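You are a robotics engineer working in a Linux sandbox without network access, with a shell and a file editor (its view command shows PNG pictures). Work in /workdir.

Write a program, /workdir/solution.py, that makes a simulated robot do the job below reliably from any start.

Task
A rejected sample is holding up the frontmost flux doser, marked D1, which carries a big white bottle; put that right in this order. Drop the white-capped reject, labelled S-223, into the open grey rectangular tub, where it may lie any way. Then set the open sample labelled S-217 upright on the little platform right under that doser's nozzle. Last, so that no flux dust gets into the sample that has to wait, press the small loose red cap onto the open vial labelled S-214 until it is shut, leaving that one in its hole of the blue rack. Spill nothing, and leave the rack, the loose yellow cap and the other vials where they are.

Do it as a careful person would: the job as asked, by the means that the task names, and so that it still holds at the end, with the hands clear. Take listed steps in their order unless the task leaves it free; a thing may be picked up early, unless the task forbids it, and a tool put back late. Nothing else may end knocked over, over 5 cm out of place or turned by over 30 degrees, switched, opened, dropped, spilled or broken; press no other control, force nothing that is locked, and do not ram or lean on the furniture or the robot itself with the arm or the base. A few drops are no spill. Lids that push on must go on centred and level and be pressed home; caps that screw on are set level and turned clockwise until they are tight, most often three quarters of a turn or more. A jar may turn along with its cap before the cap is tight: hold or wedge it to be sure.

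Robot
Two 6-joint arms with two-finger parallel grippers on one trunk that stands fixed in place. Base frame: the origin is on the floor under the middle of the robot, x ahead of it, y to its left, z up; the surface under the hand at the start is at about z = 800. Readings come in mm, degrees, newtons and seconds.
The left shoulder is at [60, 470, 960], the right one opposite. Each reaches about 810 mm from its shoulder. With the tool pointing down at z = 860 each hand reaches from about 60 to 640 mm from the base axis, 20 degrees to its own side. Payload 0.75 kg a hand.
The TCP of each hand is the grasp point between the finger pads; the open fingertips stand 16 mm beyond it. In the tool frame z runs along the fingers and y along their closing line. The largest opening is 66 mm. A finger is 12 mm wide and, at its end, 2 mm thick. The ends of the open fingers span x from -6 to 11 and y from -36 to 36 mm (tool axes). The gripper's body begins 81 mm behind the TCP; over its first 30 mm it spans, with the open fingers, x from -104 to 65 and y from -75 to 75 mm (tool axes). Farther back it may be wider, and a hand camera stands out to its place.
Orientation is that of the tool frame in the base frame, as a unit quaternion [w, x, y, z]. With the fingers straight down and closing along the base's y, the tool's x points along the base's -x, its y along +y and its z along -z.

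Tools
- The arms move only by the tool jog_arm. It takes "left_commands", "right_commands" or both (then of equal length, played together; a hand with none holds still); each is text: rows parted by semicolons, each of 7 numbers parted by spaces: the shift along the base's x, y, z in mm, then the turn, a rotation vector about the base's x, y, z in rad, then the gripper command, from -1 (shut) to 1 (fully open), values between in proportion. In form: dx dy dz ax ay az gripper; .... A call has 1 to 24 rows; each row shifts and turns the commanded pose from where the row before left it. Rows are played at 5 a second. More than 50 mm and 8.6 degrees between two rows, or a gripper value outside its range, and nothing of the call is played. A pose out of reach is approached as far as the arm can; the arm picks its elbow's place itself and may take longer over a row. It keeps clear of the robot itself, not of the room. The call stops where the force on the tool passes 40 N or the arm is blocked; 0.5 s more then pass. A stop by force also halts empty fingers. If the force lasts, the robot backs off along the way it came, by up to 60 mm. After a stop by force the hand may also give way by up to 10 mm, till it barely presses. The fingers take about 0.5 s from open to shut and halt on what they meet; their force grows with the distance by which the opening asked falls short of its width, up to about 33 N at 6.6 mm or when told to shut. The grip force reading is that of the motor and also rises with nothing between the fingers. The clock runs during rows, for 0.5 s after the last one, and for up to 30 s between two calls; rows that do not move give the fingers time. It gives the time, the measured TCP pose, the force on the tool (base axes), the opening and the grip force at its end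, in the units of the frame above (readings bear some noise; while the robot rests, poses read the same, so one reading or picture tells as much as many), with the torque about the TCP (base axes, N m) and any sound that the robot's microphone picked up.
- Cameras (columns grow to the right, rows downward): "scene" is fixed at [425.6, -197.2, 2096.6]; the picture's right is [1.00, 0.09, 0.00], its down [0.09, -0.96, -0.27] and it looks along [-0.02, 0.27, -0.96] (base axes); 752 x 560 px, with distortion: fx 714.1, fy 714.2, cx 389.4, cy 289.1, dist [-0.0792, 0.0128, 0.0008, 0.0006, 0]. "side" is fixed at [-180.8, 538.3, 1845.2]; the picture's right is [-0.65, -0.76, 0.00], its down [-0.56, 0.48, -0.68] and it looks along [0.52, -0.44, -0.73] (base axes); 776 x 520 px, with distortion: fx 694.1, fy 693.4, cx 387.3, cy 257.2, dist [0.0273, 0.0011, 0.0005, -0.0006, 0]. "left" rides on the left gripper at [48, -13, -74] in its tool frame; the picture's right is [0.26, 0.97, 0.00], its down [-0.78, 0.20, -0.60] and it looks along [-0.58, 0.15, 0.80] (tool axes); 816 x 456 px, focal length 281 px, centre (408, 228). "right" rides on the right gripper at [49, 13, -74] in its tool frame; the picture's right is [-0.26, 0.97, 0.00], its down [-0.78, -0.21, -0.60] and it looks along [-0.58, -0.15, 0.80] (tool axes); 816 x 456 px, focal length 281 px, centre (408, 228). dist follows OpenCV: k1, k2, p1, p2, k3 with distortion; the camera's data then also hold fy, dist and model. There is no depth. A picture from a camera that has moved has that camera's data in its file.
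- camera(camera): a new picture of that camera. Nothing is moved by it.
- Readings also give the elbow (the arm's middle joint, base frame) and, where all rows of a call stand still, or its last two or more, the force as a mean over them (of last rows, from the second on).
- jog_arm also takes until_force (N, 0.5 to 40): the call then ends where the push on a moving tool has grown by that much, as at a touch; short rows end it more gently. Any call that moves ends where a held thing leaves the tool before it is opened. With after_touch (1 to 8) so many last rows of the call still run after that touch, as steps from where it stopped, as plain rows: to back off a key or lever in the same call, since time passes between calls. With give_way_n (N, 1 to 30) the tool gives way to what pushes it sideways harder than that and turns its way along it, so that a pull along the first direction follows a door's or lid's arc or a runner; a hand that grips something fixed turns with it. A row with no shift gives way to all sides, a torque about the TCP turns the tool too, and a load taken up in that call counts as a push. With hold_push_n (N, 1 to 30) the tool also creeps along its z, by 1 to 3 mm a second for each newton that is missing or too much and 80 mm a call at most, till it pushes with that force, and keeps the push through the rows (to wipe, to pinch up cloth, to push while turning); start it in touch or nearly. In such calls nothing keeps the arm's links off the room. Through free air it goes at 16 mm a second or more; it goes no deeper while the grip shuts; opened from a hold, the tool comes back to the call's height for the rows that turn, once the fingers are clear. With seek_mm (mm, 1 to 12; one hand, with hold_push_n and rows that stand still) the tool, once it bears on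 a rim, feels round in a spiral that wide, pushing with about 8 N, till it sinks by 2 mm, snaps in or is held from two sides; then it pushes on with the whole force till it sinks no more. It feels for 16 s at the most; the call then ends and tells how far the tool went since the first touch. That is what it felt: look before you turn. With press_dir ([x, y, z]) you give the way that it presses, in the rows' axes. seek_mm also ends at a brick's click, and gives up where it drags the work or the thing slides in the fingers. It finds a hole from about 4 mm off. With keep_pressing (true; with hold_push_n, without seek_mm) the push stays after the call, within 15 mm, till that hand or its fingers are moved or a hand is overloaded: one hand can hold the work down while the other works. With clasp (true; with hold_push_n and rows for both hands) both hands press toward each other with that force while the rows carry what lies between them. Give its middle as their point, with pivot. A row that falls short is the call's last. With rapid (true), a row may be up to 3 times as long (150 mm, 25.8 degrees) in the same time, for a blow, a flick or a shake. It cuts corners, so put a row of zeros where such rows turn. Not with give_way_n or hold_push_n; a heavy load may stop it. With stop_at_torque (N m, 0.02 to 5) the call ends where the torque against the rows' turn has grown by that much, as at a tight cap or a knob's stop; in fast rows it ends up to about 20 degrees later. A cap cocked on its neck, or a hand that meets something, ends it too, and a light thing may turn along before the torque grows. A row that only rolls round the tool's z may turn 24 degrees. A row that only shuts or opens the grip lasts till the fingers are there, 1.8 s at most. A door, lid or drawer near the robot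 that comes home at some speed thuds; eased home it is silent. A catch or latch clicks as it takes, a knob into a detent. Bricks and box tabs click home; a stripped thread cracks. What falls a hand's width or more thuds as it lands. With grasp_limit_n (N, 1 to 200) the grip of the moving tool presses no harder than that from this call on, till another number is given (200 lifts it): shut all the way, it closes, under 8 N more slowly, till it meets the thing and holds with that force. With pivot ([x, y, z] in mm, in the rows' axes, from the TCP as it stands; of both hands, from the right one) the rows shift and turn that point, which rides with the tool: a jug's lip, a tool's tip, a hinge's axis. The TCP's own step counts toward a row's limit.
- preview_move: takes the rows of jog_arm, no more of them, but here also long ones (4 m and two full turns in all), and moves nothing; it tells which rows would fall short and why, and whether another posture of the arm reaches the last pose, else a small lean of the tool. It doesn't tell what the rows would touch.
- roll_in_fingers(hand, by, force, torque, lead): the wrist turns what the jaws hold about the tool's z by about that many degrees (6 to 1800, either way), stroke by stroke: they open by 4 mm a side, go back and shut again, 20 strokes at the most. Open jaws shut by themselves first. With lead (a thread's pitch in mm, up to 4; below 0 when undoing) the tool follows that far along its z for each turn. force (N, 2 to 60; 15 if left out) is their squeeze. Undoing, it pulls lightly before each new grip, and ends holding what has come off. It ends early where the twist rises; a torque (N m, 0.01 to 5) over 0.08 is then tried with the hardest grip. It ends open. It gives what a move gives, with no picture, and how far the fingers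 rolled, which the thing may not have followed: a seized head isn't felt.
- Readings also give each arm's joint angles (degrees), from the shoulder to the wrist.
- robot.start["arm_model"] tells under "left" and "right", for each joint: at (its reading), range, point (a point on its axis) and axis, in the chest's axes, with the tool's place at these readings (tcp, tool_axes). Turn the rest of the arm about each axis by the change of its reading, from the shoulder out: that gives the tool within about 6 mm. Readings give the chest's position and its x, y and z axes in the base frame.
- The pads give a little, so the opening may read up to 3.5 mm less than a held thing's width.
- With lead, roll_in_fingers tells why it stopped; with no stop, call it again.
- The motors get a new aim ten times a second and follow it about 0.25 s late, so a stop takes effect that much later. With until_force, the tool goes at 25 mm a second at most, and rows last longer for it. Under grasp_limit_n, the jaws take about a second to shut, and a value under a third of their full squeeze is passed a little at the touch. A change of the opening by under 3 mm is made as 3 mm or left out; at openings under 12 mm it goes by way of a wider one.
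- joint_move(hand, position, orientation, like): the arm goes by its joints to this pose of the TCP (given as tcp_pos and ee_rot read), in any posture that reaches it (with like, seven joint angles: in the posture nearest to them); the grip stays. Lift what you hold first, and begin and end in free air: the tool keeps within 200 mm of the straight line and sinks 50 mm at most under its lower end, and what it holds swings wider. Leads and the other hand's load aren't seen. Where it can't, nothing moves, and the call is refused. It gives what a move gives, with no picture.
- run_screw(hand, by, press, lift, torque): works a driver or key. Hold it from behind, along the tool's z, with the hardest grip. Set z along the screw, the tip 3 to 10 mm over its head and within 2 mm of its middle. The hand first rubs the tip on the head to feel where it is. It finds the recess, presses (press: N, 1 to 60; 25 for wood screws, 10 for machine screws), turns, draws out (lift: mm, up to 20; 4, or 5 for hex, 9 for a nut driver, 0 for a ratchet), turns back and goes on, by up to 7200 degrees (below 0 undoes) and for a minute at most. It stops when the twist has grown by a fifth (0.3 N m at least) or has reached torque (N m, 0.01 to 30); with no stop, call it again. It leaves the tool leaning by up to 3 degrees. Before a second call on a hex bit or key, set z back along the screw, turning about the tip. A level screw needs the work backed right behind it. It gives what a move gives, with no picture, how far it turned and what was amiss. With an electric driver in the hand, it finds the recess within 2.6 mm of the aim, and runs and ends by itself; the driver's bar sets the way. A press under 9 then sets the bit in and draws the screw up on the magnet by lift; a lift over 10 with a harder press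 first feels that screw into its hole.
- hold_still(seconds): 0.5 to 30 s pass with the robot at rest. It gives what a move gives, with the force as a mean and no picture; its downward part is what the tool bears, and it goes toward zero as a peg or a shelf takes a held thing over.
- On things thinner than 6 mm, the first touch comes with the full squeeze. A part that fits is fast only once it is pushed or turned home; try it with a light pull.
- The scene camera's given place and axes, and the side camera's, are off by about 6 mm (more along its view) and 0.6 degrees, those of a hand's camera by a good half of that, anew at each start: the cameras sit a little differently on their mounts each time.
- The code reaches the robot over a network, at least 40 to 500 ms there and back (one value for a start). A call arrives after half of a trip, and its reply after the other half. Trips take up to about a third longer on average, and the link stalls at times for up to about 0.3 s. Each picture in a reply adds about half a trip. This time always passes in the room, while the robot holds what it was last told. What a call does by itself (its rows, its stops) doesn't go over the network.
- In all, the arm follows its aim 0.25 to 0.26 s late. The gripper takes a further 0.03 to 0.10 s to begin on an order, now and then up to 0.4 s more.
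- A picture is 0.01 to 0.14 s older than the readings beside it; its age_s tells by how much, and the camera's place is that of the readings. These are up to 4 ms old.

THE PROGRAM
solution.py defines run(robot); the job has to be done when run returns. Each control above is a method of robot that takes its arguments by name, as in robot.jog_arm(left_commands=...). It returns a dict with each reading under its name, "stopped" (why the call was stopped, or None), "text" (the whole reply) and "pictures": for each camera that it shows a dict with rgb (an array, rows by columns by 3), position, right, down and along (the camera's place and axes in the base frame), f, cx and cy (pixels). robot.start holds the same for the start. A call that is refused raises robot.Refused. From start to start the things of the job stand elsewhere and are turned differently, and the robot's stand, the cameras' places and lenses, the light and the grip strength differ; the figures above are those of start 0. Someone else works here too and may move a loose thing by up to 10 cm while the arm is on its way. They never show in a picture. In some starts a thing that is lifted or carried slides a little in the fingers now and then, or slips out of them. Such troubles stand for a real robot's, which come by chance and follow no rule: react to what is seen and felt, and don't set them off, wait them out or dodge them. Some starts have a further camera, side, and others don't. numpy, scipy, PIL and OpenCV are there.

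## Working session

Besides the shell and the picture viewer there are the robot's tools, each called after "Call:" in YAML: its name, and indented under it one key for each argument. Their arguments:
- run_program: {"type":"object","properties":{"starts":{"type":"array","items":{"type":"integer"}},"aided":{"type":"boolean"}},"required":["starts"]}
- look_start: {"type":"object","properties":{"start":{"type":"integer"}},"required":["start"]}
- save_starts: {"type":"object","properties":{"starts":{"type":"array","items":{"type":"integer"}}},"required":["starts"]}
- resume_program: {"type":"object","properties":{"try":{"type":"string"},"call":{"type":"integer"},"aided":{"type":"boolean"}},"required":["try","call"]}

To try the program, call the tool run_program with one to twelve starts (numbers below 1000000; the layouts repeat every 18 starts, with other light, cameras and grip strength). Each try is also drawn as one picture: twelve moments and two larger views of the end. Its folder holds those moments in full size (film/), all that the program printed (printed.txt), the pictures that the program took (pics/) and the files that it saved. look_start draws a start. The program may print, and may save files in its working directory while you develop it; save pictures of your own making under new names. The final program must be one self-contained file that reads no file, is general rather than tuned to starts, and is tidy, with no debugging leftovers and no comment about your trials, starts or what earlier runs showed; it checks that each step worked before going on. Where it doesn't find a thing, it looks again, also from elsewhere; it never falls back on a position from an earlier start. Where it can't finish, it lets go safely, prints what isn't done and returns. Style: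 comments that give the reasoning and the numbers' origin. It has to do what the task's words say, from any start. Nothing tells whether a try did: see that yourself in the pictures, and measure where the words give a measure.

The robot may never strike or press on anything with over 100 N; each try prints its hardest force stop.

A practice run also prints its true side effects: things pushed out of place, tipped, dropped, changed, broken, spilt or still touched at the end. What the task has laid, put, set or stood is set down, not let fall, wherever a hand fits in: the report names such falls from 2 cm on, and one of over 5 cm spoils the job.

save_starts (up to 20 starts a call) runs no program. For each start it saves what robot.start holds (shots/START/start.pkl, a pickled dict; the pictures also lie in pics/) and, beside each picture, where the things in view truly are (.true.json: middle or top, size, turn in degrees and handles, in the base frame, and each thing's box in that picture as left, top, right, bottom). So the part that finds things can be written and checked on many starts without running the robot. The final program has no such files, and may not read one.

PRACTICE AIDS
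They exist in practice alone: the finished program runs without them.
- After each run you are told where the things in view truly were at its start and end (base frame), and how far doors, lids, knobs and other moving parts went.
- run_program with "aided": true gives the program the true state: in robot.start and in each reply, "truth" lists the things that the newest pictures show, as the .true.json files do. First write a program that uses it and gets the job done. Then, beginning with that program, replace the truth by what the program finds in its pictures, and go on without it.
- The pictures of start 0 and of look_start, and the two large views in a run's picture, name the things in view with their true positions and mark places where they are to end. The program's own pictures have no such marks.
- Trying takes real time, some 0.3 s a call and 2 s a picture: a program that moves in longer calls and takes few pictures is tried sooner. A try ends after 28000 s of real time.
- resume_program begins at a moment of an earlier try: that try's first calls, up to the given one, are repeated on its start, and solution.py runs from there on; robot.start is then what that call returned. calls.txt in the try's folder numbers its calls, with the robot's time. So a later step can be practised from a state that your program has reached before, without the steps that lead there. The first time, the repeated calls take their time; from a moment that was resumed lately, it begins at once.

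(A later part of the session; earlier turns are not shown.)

```bash
cd /workdir; cat src/e_job.py
```

```text
# ---------------------------------------------------------------------------
# The job
# ---------------------------------------------------------------------------
SIDE_PITCH = 25.0  # the hand then passes 19 mm under the doser's barrel, and its camera 19 mm over the bench
CAP_PITCH = 65.0  # steep enough for the hand's camera to clear the bench and the rack's vials
FINGERTIP = np.array([4.5, 0.0, 16.0])  # the middle of the fingers' ends, in tool axes
FINGER_EDGE = np.array([8.3, 0.0, 16.0])  # their lowest point while the hand leans
PARKING = {"left": (230, 520, 1150), "right": (230, -520, 1150)}  # beside the bench, out of the cameras' way
ATTEMPTS = 8


class Job:
    """What is known of the bench, and the three steps. Each step can be begun again at any point."""

    def __init__(self, robot):
        self.robot = robot
        self.left, self.right = Arm(robot, "left"), Arm(robot, "right")
        self.left.other, self.right.other = self.right, self.left
        self.room, self.machine = Room(), None
        self.first_view = Picture(robot.start["pictures"]["scene"])
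        self.spot_machine(self.first_view)
        # Where things were last seen: the middles of the tub's opening, of rims and of the cap's top.
        self.tub = self.tub_yaw = self.sample = self.cap = self.waiting = self.rims = self.fallen = None
        self.reject_is_out = self.sample_is_set = self.cap_is_on = False
        self.hidden_tub = np.zeros(3)  # where the tub stood when the hand last hid all of it

    # --- looking round ---

    def look(self, arm):
        return arm.look(self.machine.yaw if self.machine else 0.0)

    def back_out(self, arm):
        while arm.way_out:
            arm.slide(arm.way_out.pop(), 8)

    def park(self, arm):
        self.back_out(arm)
        parked = pose_of(PARKING[arm.hand], 0, arm.held.pitch if arm.held else 90)  # nothing held is tipped
        if arm.held:
            parked[0] += 130 * np.cos(np.radians(parked[4]))  # so that the wrist has room
        if np.abs(arm.here - parked).max() > 15:
            arm.travel(self.room, parked)

    def fixed_view(self, camera="scene"):
        picture = Picture(self.robot.camera(camera=camera)["pictures"][camera])
        keep(picture)  # DBG
        return picture

    def views(self):
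        """Pictures of the bench: from the fixed cameras first, then from the empty hands held over it."""
        for camera in ("scene", "side"):
            if camera in self.robot.start["pictures"]:
                yield self.fixed_view(camera)
        for arm, side in ((self.left, 1), (self.right, -1)):
            if not arm.held:
                arm.open(arm.OPEN, 1)
                for x, y, pitch in ((240, 280, 80), (240, 90, 80), (330, 170, 95)):
                    arm.travel(self.room, pose_of((x, side * y, 1070), -side * 15, pitch))
                    yield self.look(arm)
                self.park(arm)

    def look_for(self, *needed):
        """Find the loose things anew, with both arms out of the way. Returns those of the needed
        ones that no view shows."""
        self.park(self.left)
        self.park(self.right)
        # S-217 comes after the things that could be taken for it: the reject and the rack's vials.
        spotters = {"the tub": self.spot_tub, "S-223": self.spot_reject, "the rack": self.spot_rack,
                    "S-214": self.spot_waiting, "S-217": self.spot_sample, "the red cap": self.spot_cap}
        if "S-223" not in needed:
            del spotters["S-223"]
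        for picture in self.views():
            if self.machine or self.spot_machine(picture):
                self.machine.adopt(picture)
                spotters = {name: spot for name, spot in spotters.items() if not spot(picture)}
            note("survey: missing", [name for name in needed if name in spotters], "tub", self.tub, self.tub_yaw, "sample", self.sample, "cap", self.cap, "waiting", self.waiting)  # DBG
            if not spotters.keys() & needed:
                break
        self.park(self.left)
        self.park(self.right)
        return [name for name in needed if name in spotters]

    def survey(self, *needed):
        missing = self.look_for(*needed)
        if missing:
            raise Stuck("cannot find " + " and ".join(missing))

    def spot_machine(self, picture):
        self.machine = find_machine(picture)
        if self.machine:
            self.room.put_machine(self.machine)
        return self.machine is not None

    def spot_tub(self, picture):
        score, middle, yaw = find_tub(picture, self.machine.bench_places(3, TUB_H, 25), self.reject_is_out)
        if score > 0.72:
            self.tub, self.tub_yaw = middle, yaw
            self.room.put("tub", middle, yaw, TUB_L, TUB_W, BENCH_Z + TUB_H)
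        return score > 0.72

    def spot_reject(self, picture):
        """Out of its cup it is in the tub or, if it has slipped from the fingers, on the bench."""
        def is_free(place):  # under the left arm's ways, with no known thing in the line of sight
            sight = place + np.outer(np.linspace(0, 120, 25), picture.pos - place) / (picture.pos - place)[2]
            return (apart(place, self.left.link.shoulder) < 750 and self.machine.free_bench(place[None], 0)[0]
                    and self.room.distance(sight).min() > 0)

        self.fallen = None
        self.room.boxes.pop("S-223", None)
        if self.spot_tub(picture) and tub_is_filled(picture, self.tub, self.tub_yaw):
            return True
        self.fallen = find_fallen(picture, self.first_view, is_free)
        note("fallen", self.fallen and (self.fallen[0], self.fallen[1][:, 2]))  # DBG
        if self.fallen:
            self.room.put("S-223", self.fallen[0], 0, 2 * CAP_R, 2 * CAP_R, self.fallen[0][2])
        return self.fallen is not None

    def spot_rack(self, picture):
        rack = find_rack(picture, self.machine)
        if rack:
            self.room.put("rack", *rack, RACK_L, RACK_W, BENCH_Z + RACK_FLOOR + VIAL_H + CAP_LID)
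        return rack is not None

    def spot_sample(self, picture):
        """S-217 is the one open vial that stands on the bench itself."""
        if "rack" not in self.room.boxes:
            return False
        places = self.machine.bench_places(2, VIAL_H, 10)
        yellow = picture.sample("yellow", picture.project(places)) > 0.4  # the yellow cap's edge shines like a rim
        score, rim = find_rims(picture, places[~yellow & (self.room.distance(places - UP * 30, ["S-217"]) > 8)], 1)[0]
        if score > 0.6:
            self.sample = rim
            self.room.put("S-217", rim, 0, 2 * VIAL_R, 2 * VIAL_R, BENCH_Z + VIAL_H)
        return score > 0.6

    def spot_cap(self, picture):
        caps = [cap for cap in find_caps(picture, "red", BENCH_Z + CAP_H)
                if self.machine.free_bench(cap[None], 10)[0] and self.room.distance(cap[None])[0] > 8]
        if caps:
            self.cap = caps[0]
        return bool(caps) or self.cap_is_on

    def spot_waiting(self, picture):
        """The samples stand in the rack's front row, with the blanks behind them. S-214 is the
        one that is open, or on which the red cap has been laid."""
        rack = find_rack(picture, self.machine)
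        if rack is None:
            return False
        middle, yaw = rack
        holes = at_height(middle, BENCH_Z + RACK_FLOOR + VIAL_H) + rack_holes(yaw)
        places = (holes[:, None] + grid(span(7.5, 1.5), span(7.5, 1.5), [0])).reshape(-1, 3)
        rims = [rim for score, rim in find_rims(picture, places, 6) if score > 0.65]
        caps = [cap - UP * CAP_LID for cap in find_caps(picture, "red", holes[0, 2] + CAP_LID)
                if np.linalg.norm(holes - cap, axis=1).min() < 14]
        back = heading(yaw + 90) * np.sign(heading(yaw + 90) @ heading(self.machine.yaw))
        front = [vial for vial in caps or rims if (vial - middle) @ back < 0]
        if front and rims:
            self.waiting, self.rims, self.cap_is_on = front[0], np.array(rims), bool(caps)
        return bool(front and rims)

    def sight(self, arm, outline_from, place, least, name, extra=5.0, needed=True):
        """Fix the hand's position on a thing that should be at this place, and return the picture.

        It is only looked for as far off as the readings' error can explain, or `extra` mm more:
        beyond that it has been moved, and the fixed camera has to tell where to.
        """
        picture = self.look(arm)
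        reach = 2.5 * arm.spread() + extra
        share, found = locate(picture, outline_from, place, reach, min(reach, 18))
        note("  sight", name, share, found - place, "reach %.0f" % reach)  # DBG
        if share > least and np.linalg.norm(found - place) < reach:
            arm.fix(picture, found - place)
        elif needed:
            arm.unsettle(8, 0.3)
            raise Again("%s is not seen where it was" % name)
        return picture

    def gauge(self, arm, picture, outline_from, searches, least):
        """Measure by its top how the held thing sits: it shifts as the fingers shut, and may slide
        or turn between them. Searches: (mm, degrees), tried in turn."""
        held = arm.held
        for reach, lean in searches:
            upright = Rotation.align_vectors([arm.axes @ held.axis], [UP])[0].as_matrix()
            share, top, turn = locate_leaning(picture, outline_from, arm.in_room(held.top), reach,
                                              upright, arm.axes[:, 1], lean)
            note("  gauge", share, "top", arm.in_hand(top) - held.top, "lean", float(np.degrees(np.arcsin(np.cross(held.axis, arm.axes.T @ turn[:, 2])[1]))))  # DBG
            top, axis = arm.in_hand(top), arm.axes.T @ turn[:, 2]
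            if share > least and abs(top[1]) < 3 and np.linalg.norm(np.cross(top, axis)) < 13:  # between the pads
                held.seen(top, axis, arm.in_hand(picture.pos))
                note("    held", held.top, held.pitch)  # DBG
                return

    def vial_grasp(self, name, top, pitch, under=14.0, enough=25.0):
        """(clearance, poses) of the best grasp so far under the top of a vial on the bench, and of the way down."""
        azimuths = span(120, 5)
        plans = [[pose_of(top + UP * (up - under) - heading(azimuth) * 4 * (pitch < 45), azimuth, pitch)
                  for up in (0, 25, under + 41)] for azimuth in azimuths]
        awkward = 0.02 * np.abs(azimuths - bearing(top - self.left.link.shoulder))
        return self.left.best(self.room, plans, [name, "bench"], awkward, enough, gap=56)

    def take_vial(self, name, top, outline_from, plan):
        """Take a vial from the bench, after a look from above and one from just over the grasp."""
        arm = self.left
        grasp, _, above = plan
        arm.open(56, 1)
        arm.travel(self.room, aimed(top, grasp[3], max(grasp[4], 50), [0, 0, 90]))
        self.sight(arm, outline_from, top, 0.6, name)
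        arm.slide(above)
        self.sight(arm, outline_from, top, 0.4, name)
        arm.way_out = [above]
        arm.slide(grasp)
        arm.settle(1.5, 4)
        arm.grasp(name, at_height(top, BENCH_Z), 2 * VIAL_R, top[2] - BENCH_Z)
        del self.room.boxes[name]
        self.back_out(arm)

    def set_down(self, arm, wanted=lambda spot: True):
        """Stand what the arm holds on the nearest free and wanted spot of the bench."""
        self.back_out(arm)
        held = arm.held
        spots = self.machine.to_world(grid(np.arange(-440, -279, 40), np.arange(-640, 41, 40), [BENCH_Z]))
        spots = spots[self.room.distance(spots + UP * 30) > 50]
        if self.cap is not None and held.name != "the red cap":
            spots = spots[np.linalg.norm(spots - self.cap, axis=1) > 90]
        for spot in spots[np.argsort(np.linalg.norm(spots - arm.tcp, axis=1))]:
            azimuths = span(120, 10)
            plans = [[held.upright(spot + UP * up, azimuth) for up in (0, 25, 55)] for azimuth in azimuths]
            awkward = 0.02 * np.abs(azimuths - arm.pose[3])
            free, (down, hover, above) = arm.best(self.room, plans, ["bench"], awkward, gap=56)
            if free > 24 and wanted(spot):
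                break
        else:
            raise Stuck("there is no free spot for %s" % held.name)
        note("set down", down)  # DBG
        arm.travel(self.room, hover)
        arm.way_out = [above]
        arm.slide(shifted(down, -UP * 8), 3, touch=True)  # past any error of height, so that it stands
        arm.relax()
        arm.open(56, 4)
        self.back_out(arm)

    # --- at the doser ---

    def fix_on_doser(self, least, with_reject=False, **how):
        return self.sight(self.left, lambda eye: doser_outline(eye, with_reject), self.machine.origin,
                          least, "D1", **how)

    def doser_azimuth(self, height, pitch):
        """The direction from which to reach a vial in the cup at this height. The farther from the right,
        the more room beside the mixer; but the straighter the elbow, whose friction then reads like a push."""
        seat, azimuths = self.machine.origin + UP * (SEAT_Z + height), np.arange(10, 26, 2.5)
        plans = [[pose_of(seat - heading(azimuth) * back + UP * up, azimuth, pitch)
                  for back, up in ((4, 0), (4, 21), (50, 21))] for azimuth in azimuths + self.machine.yaw]
        free, plan = self.left.best(self.room, plans, DOSER_PARTS, 0.1 * azimuths, enough=35, fingers=False)
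        note("doser plan", free, plan[0])  # DBG
        if free < 5:
            raise Stuck("D1 is out of reach")
        return plan[0, 3]

    def view_doser(self):
        """Look at the doser from 130 mm off, well clear of it whatever the readings' error."""
        arm = self.left
        arm.open(arm.OPEN, 1)
        views = [[pose_of(self.machine.origin + UP * 1055 - heading(azimuth) * 130, azimuth, SIDE_PITCH)]
                 for azimuth in np.arange(10, 70, 5) + self.machine.yaw]
        arm.travel(self.room, arm.best(self.room, views, enough=60)[1][0])
        return self.fix_on_doser(0.55, extra=25)

    def stands_in_cup(self, picture, outline_from, height, least):
        """Whether the picture shows a vial's top where it is when the vial stands in the cup. The bore
        leaves it 3 mm of play; its distance shows only in its size, which blur changes by several mm."""
        expected = self.machine.origin + UP * (SEAT_Z + height)
        share, top = locate(picture, outline_from, expected, 10)
        note("  in cup", share, top - expected)  # DBG
        sight = (top - picture.pos) / np.linalg.norm(top - picture.pos)
        return share > least and np.linalg.norm(np.cross(top - expected, sight)) < 5 and apart(top, expected) < 14

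    # --- step 1: the reject ---

    def take_reject(self):
        """Take it by its glass, midway between the cup's edge and its cap. The TCP stays 4 mm short of
        the vial's axis, which keeps the hand's body that much farther from the barrel."""
        arm, seat, height = self.left, self.machine.origin + UP * SEAT_Z, VIAL_H + CAP_LID
< truncated lines 286-343 >
...white too, but lower down
        arm.way_out = [view]
        arm.slide(hover)
        arm.slide(grasp, 6, touch=True)
        arm.grasp("S-223", at_height(grasp, BENCH_Z), 2 * VIAL_R, 2 * CAP_R)
        del self.room.boxes["S-223"]
        self.back_out(arm)

    def drop_reject(self):
        """Let it go with its foot inside the opening, so that it cannot bounce off the rim."""
        arm, held = self.left, self.left.held
        outward = bearing(self.tub - arm.link.shoulder)
        azimuths, depth = outward + span(60, 10), 10
        if held.height < VIAL_H:  # held lying, it only fits in lengthwise, and could meet the rim
            azimuths, depth = self.tub_yaw + grid(span(360, 180), span(20, 20)).sum(1), -5
        options = grid(azimuths, [90, 80, 70, 60])

        def plan(azimuth, pitch):
            """A view with the tub beside the vial in the picture; over the opening; and down till
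            the vial's foot is inside. At a pitch of 40 the hand's camera stays over the rim."""
            return [aimed(self.tub, azimuth, pitch, [0, 85, 95])] + [
                aimed(self.tub + UP * up, azimuth, max(held.pitch, 40), held.foot) for up in (18, -depth)]

        awkward = (90 - options[:, 1]) * 0.2 + np.abs(options[:, 0] - outward - 30) * 0.05
        free, (view, hover, low) = arm.best(self.room, [plan(*o) for o in options], ["tub"], awkward, enough=40)
        note("tub plan", free, view)  # DBG
        if free < 0:
            raise Stuck("the tub is out of reach")
        arm.travel(self.room, view)
        self.sight(arm, lambda eye: tub_outline(eye, self.tub_yaw), self.tub, 0.5, "the tub")
        above = shifted(hover, UP * 30)
        arm.follow(np.r_[between(arm.here, above, 25, 6), eased(above, hover, 12)])
        arm.way_out = [above]
        # The hand now hides most of the tub from the fixed camera, but some of its rim shows, and
        # must not have moved. If the tub then turns out to stand where it stood, it was only hidden.
        shown = far_tub_outline(self.tub_yaw).scores(self.fixed_view(), self.tub[None], 2)[0]
        note("  peek", float(shown))  # DBG
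        if shown < 0.12 and apart(self.tub, self.hidden_tub) > 5:
            self.hidden_tub = self.tub
            raise Again("the tub is not seen under the hand")
        arm.slide(low)
        note("  low", truly(arm, "rejected sample vial", self.tub), truly(arm, "reject tub", self.tub))  # DBG
        arm.open(arm.OPEN, 4)

    def remove_reject(self):
        """The step is only done once the reject is seen in the tub."""
        self.survey("the tub")
        if not (self.left.held or self.reject_is_out):
            self.take_reject()
        if self.left.held:
            self.drop_reject()
        if self.look_for("S-223"):
            self.reject_is_out = False  # the cup is the one place left
            raise Again("S-223 is not seen in the tub")
        if self.fallen:
            top, turn = self.fallen
            if turn[2, 2] > 0.5:
                self.take_standing_reject(top)
            else:
                self.take_lying_reject(top, turn[:, 2])
            raise Again("S-223 has fallen beside the tub")

    # --- step 2: S-217 ---

    def fetch_sample(self):
        """Take S-217 from the side, as the doser needs. Where the tub or the panel is in the way
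        of that, first move it to a free spot with a grasp from above."""
        for _ in range(3):
            self.survey("the tub", "S-217")
            free, plan = self.vial_grasp("S-217", self.sample, SIDE_PITCH, enough=35)
            note("side plan", free, plan[0])  # DBG
            if free > 18:
                return self.take_vial("S-217", self.sample, rim_outline, plan)
            free, plan = max((self.vial_grasp("S-217", self.sample, pitch) for pitch in (90, 75, 60)),
                             key=lambda grasp: min(grasp[0], 15))
            note("steep plan", free, plan[0])  # DBG
            if free < 0:
                break
            self.take_vial("S-217", self.sample, rim_outline, plan)
            self.gauge(self.left, self.look(self.left), rim_outline, [(12, 10)], 0.8)
            self.set_down(self.left,
                          lambda spot: self.vial_grasp("S-217", spot + UP * VIAL_H, SIDE_PITCH, enough=45)[0] > 40)
        raise Stuck("there is no room to take S-217")

    def seat_sample(self):
        """The vial has to pass between the cup's edge and the nozzle, with 6 mm to spare above and
        below, and then down into a bore that is 3 mm wider on each side."""
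        arm, held, seat = self.left, self.left.held, self.machine.origin + UP * SEAT_Z
        azimuth = self.doser_azimuth(48, held.pitch)

        def over_seat(height, back=0.0):
            return held.upright(seat + UP * height - heading(azimuth) * back, azimuth)

        def foot_from_seat():
            self.gauge(arm, self.fix_on_doser(0.25, needed=False), rim_outline, [(8, 5), (22, 25)], 0.7)
            note("  miss", arm.in_room(held.foot) - seat, truly(arm, "sample vial", seat))  # DBG
            return arm.in_room(held.foot) - seat

        self.back_out(arm)
        arm.travel(self.room, over_seat(21, 70))
        self.fix_on_doser(0.35, extra=15)
        for _ in range(8):
            arm.slide(over_seat(21, 45), 8)
            arm.way_out = []
            if abs(foot_from_seat()[2] - 21) > 4:
                continue
            if not 10 < held.pitch < 31:  # beyond that the hand meets the barrel, or the arm the mixer
                self.set_down(arm)
                raise Again("S-217 has turned in the fingers")
            arm.way_out = [over_seat(21, 45), over_seat(21)]
            # Stopping just short lets the joints go on in the same direction, which keeps them exact.
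            arm.slide(over_seat(21, 1.5), 8)
            if np.hypot(*foot_from_seat()[:2]) > 4.5:
                continue
            way_down = np.r_[between(arm.here, over_seat(17), 1.5, 1), eased(over_seat(17), over_seat(-4), 4)]
            arm.follow(way_down, touch=True)
            if foot_from_seat()[2] < 5:
                break
            arm.slide(over_seat(20), 6)  # it stands on the cup's edge
        else:
            raise Again("S-217 does not go into the cup")
        arm.relax()
        arm.open(50, 4)
        self.sample_is_set = True
        arm.way_out = [shifted(arm.here, UP * 4 - heading(azimuth) * 55)]
        self.back_out(arm)
        return self.fix_on_doser(0.3)

    def set_sample(self):
        """The step is only done once S-217's rim is seen where it is when the vial stands in the cup."""
        if self.sample_is_set:
            picture = self.view_doser()
        else:
            if not self.left.held:
                self.fetch_sample()
            picture = self.seat_sample()
        if not self.stands_in_cup(picture, rim_outline, VIAL_H, 0.65):
            raise Again("S-217 is not seen under the nozzle")

    # --- step 3: the cap ---

    def take_cap(self):
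        """Take it between the very fingertips, which leaves its underside free for the vial's rim."""
        arm = self.right
        options = grid(np.arange(-60, 91, 5), [CAP_PITCH, 78, 90])
        plans = [[aimed(at_height(self.cap, BENCH_Z + up), azimuth, pitch, FINGERTIP) for up in (2, 22, 70)]
                 for azimuth, pitch in options]
        awkward = np.abs(options[:, 0] - bearing(self.cap - arm.link.shoulder)) * 0.05 + (options[:, 1] - CAP_PITCH) * 2
        free, (grasp, hover, view) = arm.best(self.room, plans, ["bench"], awkward, gap=56)
        note("cap plan", free, grasp)  # DBG
        if free < -5:
            raise Stuck("there is no room to take the red cap")
        arm.open(56, 1)
        arm.travel(self.room, view)
        self.sight(arm, cap_outline, self.cap, 0.7, "the red cap")
        arm.slide(hover)
        self.sight(arm, cap_outline, self.cap, 0.7, "the red cap")
        arm.way_out = [view]
        arm.slide(shifted(grasp, UP * 5), 6)
        arm.settle(1.2)
        # The cap is only 8 mm high, so the fingertips go down onto the bench. Then the push is
        # taken off them, so that they can slide shut.
        arm.slide(shifted(grasp, -UP * 4), 4, touch=True)
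        arm.unload()
        self.sight(arm, cap_outline, self.cap, 0.7, "the red cap")
        arm.grasp("the red cap", at_height(self.cap, BENCH_Z), 2 * CAP_R, CAP_H)
        note("  cap in hand", arm.held.top, "F", arm.force)  # DBG
        self.back_out(arm)

    def rack_azimuth(self, pitch):
        """Diagonally to the rack's rows the fingers pass between the neighbouring vials."""
        options = self.machine.yaw + np.array([45, 35, 55, 25, 0, -45, 90])
        plans = [[aimed(self.waiting + UP * up, azimuth, pitch, FINGERTIP) for up in (55, -5)] for azimuth in options]
        free, plan = self.right.best(self.room, plans, ["rack"], np.arange(len(options)) * 2, gap=46)
        note("rack plan", free, plan[1])  # DBG
        if free < 5:
            raise Stuck("S-214 is out of reach")
        return plan[0, 3]

    def fix_on_rack(self):
        """One rim could be taken for its neighbour, 42 mm on, but the pattern of them all cannot."""
        arm = self.right
        arm.travel(self.room, aimed(self.waiting + UP * 85, self.rack_azimuth(CAP_PITCH), CAP_PITCH, FINGERTIP))
        middles = self.rims - self.waiting
        self.sight(arm, lambda eye: rims_outline(eye, middles), self.waiting, 0.6, "the rack", extra=20)

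    def lay_cap_on(self):
        """Let the cap go just over the rim. From up to 2.5 mm off it drops into place by itself."""
        arm, held, rim = self.right, self.right.held, self.waiting
        azimuth = self.rack_azimuth(held.pitch)

        def over_rim(height):
            return held.upright(rim + UP * height, azimuth)

        arm.travel(self.room, over_rim(45))
        self.sight(arm, rim_outline, rim, 0.6, "S-214")
        arm.way_out = [arm.pose]
        arm.slide(over_rim(25), 6)
        picture = self.sight(arm, rim_outline, rim, 0.4, "S-214")
        self.gauge(arm, picture, cap_outline, [(6, 10), (12, 25)], 0.7)
        note("  cap gauge", truly(arm, "vial cap", rim))  # DBG
        # The way down ends short of a push, which would drag the vial about in its hole.
        aim = np.zeros(3)
        for _ in range(5):
            arm.slide(shifted(over_rim(7), aim), 6)
            arm.settle(0.8, 4, tries=4)
            note(" settled", truly(arm, "vial cap", rim), truly(arm, "sample vial", rim))  # DBG
            arm.slide(shifted(over_rim(0), aim), 3, touch=True)
            miss = arm.in_room(held.foot) - rim
            note(" down", miss, truly(arm, "vial cap", rim), truly(arm, "sample vial", rim))  # DBG
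            if np.hypot(miss[0], miss[1]) < 1.2 and miss[2] < 2:
                break
            aim -= 0.7 * miss
        arm.open(44, 4)
        self.cap_is_on = True
        arm.slide(over_rim(25))

    def see_cap_on(self):
        """(whether it lies level and centred, the middle of its top) of the cap on S-214."""
        expected = self.waiting + UP * (CAP_LID + 0.5)
        picture = self.look(self.right)
        share, top = locate(picture, cap_outline, expected, 6)
        note("  cap lies", share, top - expected, truly(self.right, "vial cap", expected))  # DBG
        if share > 0.78 and apart(top, expected) < 3.5 and abs(top[2] - expected[2]) < 2.5:
            return True, top
        # Caught on the rim at one side it leans by about 9 degrees, with its middle 2 mm higher.
        caps = [cap for cap, size in picture.blobs("red", COLOURED, expected[2] + 2)
                if size > 25 and apart(cap, expected) < 15]
        if not caps:
            self.cap_is_on = self.right.snapped = False
            raise Again("the cap has not stayed on S-214")
        return False, caps[0]

    def press_cap(self):
        """Press the cap's middle with the shut fingertips; it snaps home at about 22 N."""
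        arm, rim = self.right, self.waiting
        azimuth, pitch = arm.pose[3:]

        def over(point, place=FINGER_EDGE):
            return aimed(point, azimuth, pitch, place)

        for most in (30, 36, 36, None):
            level, top = self.see_cap_on()
            arm.way_out = [over(rim + UP * 55)]
            if arm.snapped:
                return
            if not level:  # pressing would push it into the vial's mouth, so take it off to lay it anew
                arm.open(50)
                arm.slide(over(top + UP * 4, FINGERTIP), 6)
                arm.settle(1.2, 4, tries=3)
                arm.slide(over(top - UP * 7, FINGERTIP), 3)
                arm.grasp("the red cap", top - UP * CAP_H, 2 * CAP_R, CAP_H)
                self.cap_is_on = False
                raise Again("the cap lies askew")
            if most:
                arm.open(0)
                arm.slide(over(top + UP * 5), 6)
                arm.settle(1.2, 4, tries=4)
                arm.slide(over(top - UP * 3), 3, touch=True)
                arm.press(FINGER_EDGE, most)
                arm.slide(over(rim + UP * 28))
                arm.open(50)
        raise Stuck("the cap does not snap on")

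    def shut_waiting(self):
        """The step is only done once the cap is heard to snap and is seen on the vial."""
        arm = self.right
        if arm.held:
            self.survey("S-214")
        else:
            self.survey("S-214", "the red cap")
            arm.open(56, 1)
            self.fix_on_rack()
            if not self.cap_is_on:
                self.take_cap()
        if arm.held:
            self.lay_cap_on()
        else:
            arm.slide(aimed(self.waiting + UP * 28, *arm.pose[3:], FINGER_EDGE))
        self.press_cap()

    # --- the whole ---

    def attempt(self, step):
        for _ in range(ATTEMPTS):
            try:
                return step()
            except Again as trouble:
                reason = str(trouble)
                note("AGAIN", reason, self.left.gap, self.right.gap)  # DBG
        raise Stuck(reason)

    def withdraw(self, arm):
        """Stand down what the hand still holds, and take it out of the way."""
        if arm.held:
            self.set_down(arm)
        self.park(arm)


def run(robot):
    job = Job(robot)
    job.left.anchor()
    job.right.anchor()
    steps = [("drop S-223 into the tub", job.remove_reject), ("set S-217 under D1's nozzle", job.set_sample),
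             ("shut S-214 with the red cap", job.shut_waiting)]
    try:
        while steps:
            job.attempt(steps[0][1])
            del steps[0]
        print("Done.")
    except (Stuck, robot.Refused) as trouble:
        print("Stopped: %s. Not done: %s." % (trouble, "; ".join(name for name, _ in steps)))
    for arm in (job.left, job.right):
        try:
            job.attempt(lambda: job.withdraw(arm))
        except (Stuck, robot.Refused) as trouble:
            print("The %s arm stays where it is: %s." % (arm.hand, trouble))
```

```bash
cd /workdir; ls runs/037_start208059 runs/037_start208059/film | head -70; cat runs/037_start208059/printed.txt | tail -20; sed -n 280,345p src/e_job.py
```

```text
runs/037_start208059:
calls.txt
film
film.png
k001_fixed_view.pkl
k002_view_doser.pkl
k003_take_reject.pkl
k004_take_reject.pkl
k005_take_reject.pkl
k006_drop_reject.pkl
k007_fixed_view.pkl
k008_fixed_view.pkl
k009_fixed_view.pkl
k010_take_vial.pkl
k011_take_vial.pkl
k012_seat_sample.pkl
k013_seat_sample.pkl
k014_seat_sample.pkl
k015_seat_sample.pkl
k016_seat_sample.pkl
k017_fixed_view.pkl
k018_fix_on_rack.pkl
k019_take_cap.pkl
k020_take_cap.pkl
k021_take_cap.pkl
k022_fixed_view.pkl
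k023_fix_on_rack.pkl
notes.txt
pics
printed.txt
solution.py

runs/037_start208059/film:
00_0s.png
01_15s.png
02_27s.png
03_44s.png
04_58s.png
05_70s.png
06_93s.png
07_105s.png
08_122s.png
09_146s.png
10_165s.png
11_180s.png
Stopped: there is no room to take the red cap. Not done: shut S-214 with the red cap.
    # --- step 1: the reject ---

    def take_reject(self):
        """Take it by its glass, midway between the cup's edge and its cap. The TCP stays 4 mm short of
        the vial's axis, which keeps the hand's body that much farther from the barrel."""
        arm, seat, height = self.left, self.machine.origin + UP * SEAT_Z, VIAL_H + CAP_LID
        self.view_doser()
        azimuth = self.doser_azimuth(40, SIDE_PITCH)
        grasp = pose_of(seat + UP * 40 - heading(azimuth) * 4, azimuth, SIDE_PITCH)
        outside = shifted(grasp, -heading(azimuth) * 50)
        arm.travel(self.room, outside)
        if not self.stands_in_cup(self.fix_on_doser(0.4, True), white_cap_outline, height, 0.6):
            self.reject_is_out = True
            raise Again("S-223 does not stand under the nozzle")
        arm.way_out = [outside]
        arm.slide(grasp)
        self.fix_on_doser(0.25, True, needed=False)
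        arm.settle(1.5)
        arm.grasp("S-223", seat, 2 * VIAL_R, height)
        # The cup is 14.5 mm deep and the nozzle is 25 mm over the cap: the lift has to end in between,
        # at 19 mm. Its first stroke aims low, as the shoulder's friction can make it 7 mm longer.
        arm.way_out = [shifted(outside, UP * 19), shifted(grasp, UP * 19)]
        rest = 15.0
        for _ in range(4):
            arm.slide(shifted(arm.here, UP * rest), 6)
            picture = self.fix_on_doser(0.2, needed=False)
            share, top = locate(picture, white_cap_outline, arm.in_room(arm.held.top), 15)
            if share > 0.65:
                arm.held.foot = arm.in_hand(top) - arm.held.axis * height
            rest = SEAT_Z + 19 - arm.in_room(arm.held.foot)[2]
            note("  lifted", share, float(19 - rest), arm.held.foot, truly(arm, "rejected sample vial", seat))  # DBG
            if rest < 3:
                break
        arm.way_out = [shifted(arm.here, UP * rest - heading(azimuth) * 50)]
        self.back_out(arm)
        self.reject_is_out = True

    def take_standing_reject(self, top):
        free, plan = max((self.vial_grasp("S-223", top, pitch, 25) for pitch in (SIDE_PITCH, 35, 45)),
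                         key=lambda grasp: min(grasp[0], 15))
        note("fallen plan", free, plan[0])  # DBG
        if free < 3:
            raise Stuck("there is no room to take S-223 from the bench")
        self.take_vial("S-223", top, lambda eye: cap_outline(eye, "white"), plan)

    def take_lying_reject(self, top, axis):
        """Take it across its glass, with the fingertips 2 mm over the bench. It turns into line as they shut."""
        arm = self.left
        options = grid(bearing(axis) + grid(span(180, 180), span(15, 15)).sum(1), [90, 75, 60, 105], [36, 26, 46])
        plans = [[pose_of(at_height(top - axis * along, BENCH_Z + FINGERTIP[2] + up), azimuth, pitch)
                  for up in (2, 25, 70)] for azimuth, pitch, along in options]
        free, plan = arm.best(self.room, plans, ["bench", "S-223"], np.abs(options[:, 1] - 90) * 0.2, gap=48)
        note("fallen plan", free, plan[0])  # DBG
        if free < 3:
            raise Stuck("there is no room to take S-223 from the bench")
        arm.open(48, 1)
        arm.travel(self.room, plan[2])
        cap = top - axis * CAP_H / 2
        shifts = [patch - cap for patch, size in self.look(arm).blobs("white", 0.6, cap[2])
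                  if 18 < size < 45 and apart(patch, cap) < 40]
        note("  fallen shifts", shifts)  # DBG
        if not shifts:
            raise Again("S-223 is not seen where it lay")
        grasp, hover, view = shifted(plan, max(shifts, key=axis.dot))  # the label is white too, but lower down
        arm.way_out = [view]
        arm.slide(hover)
```

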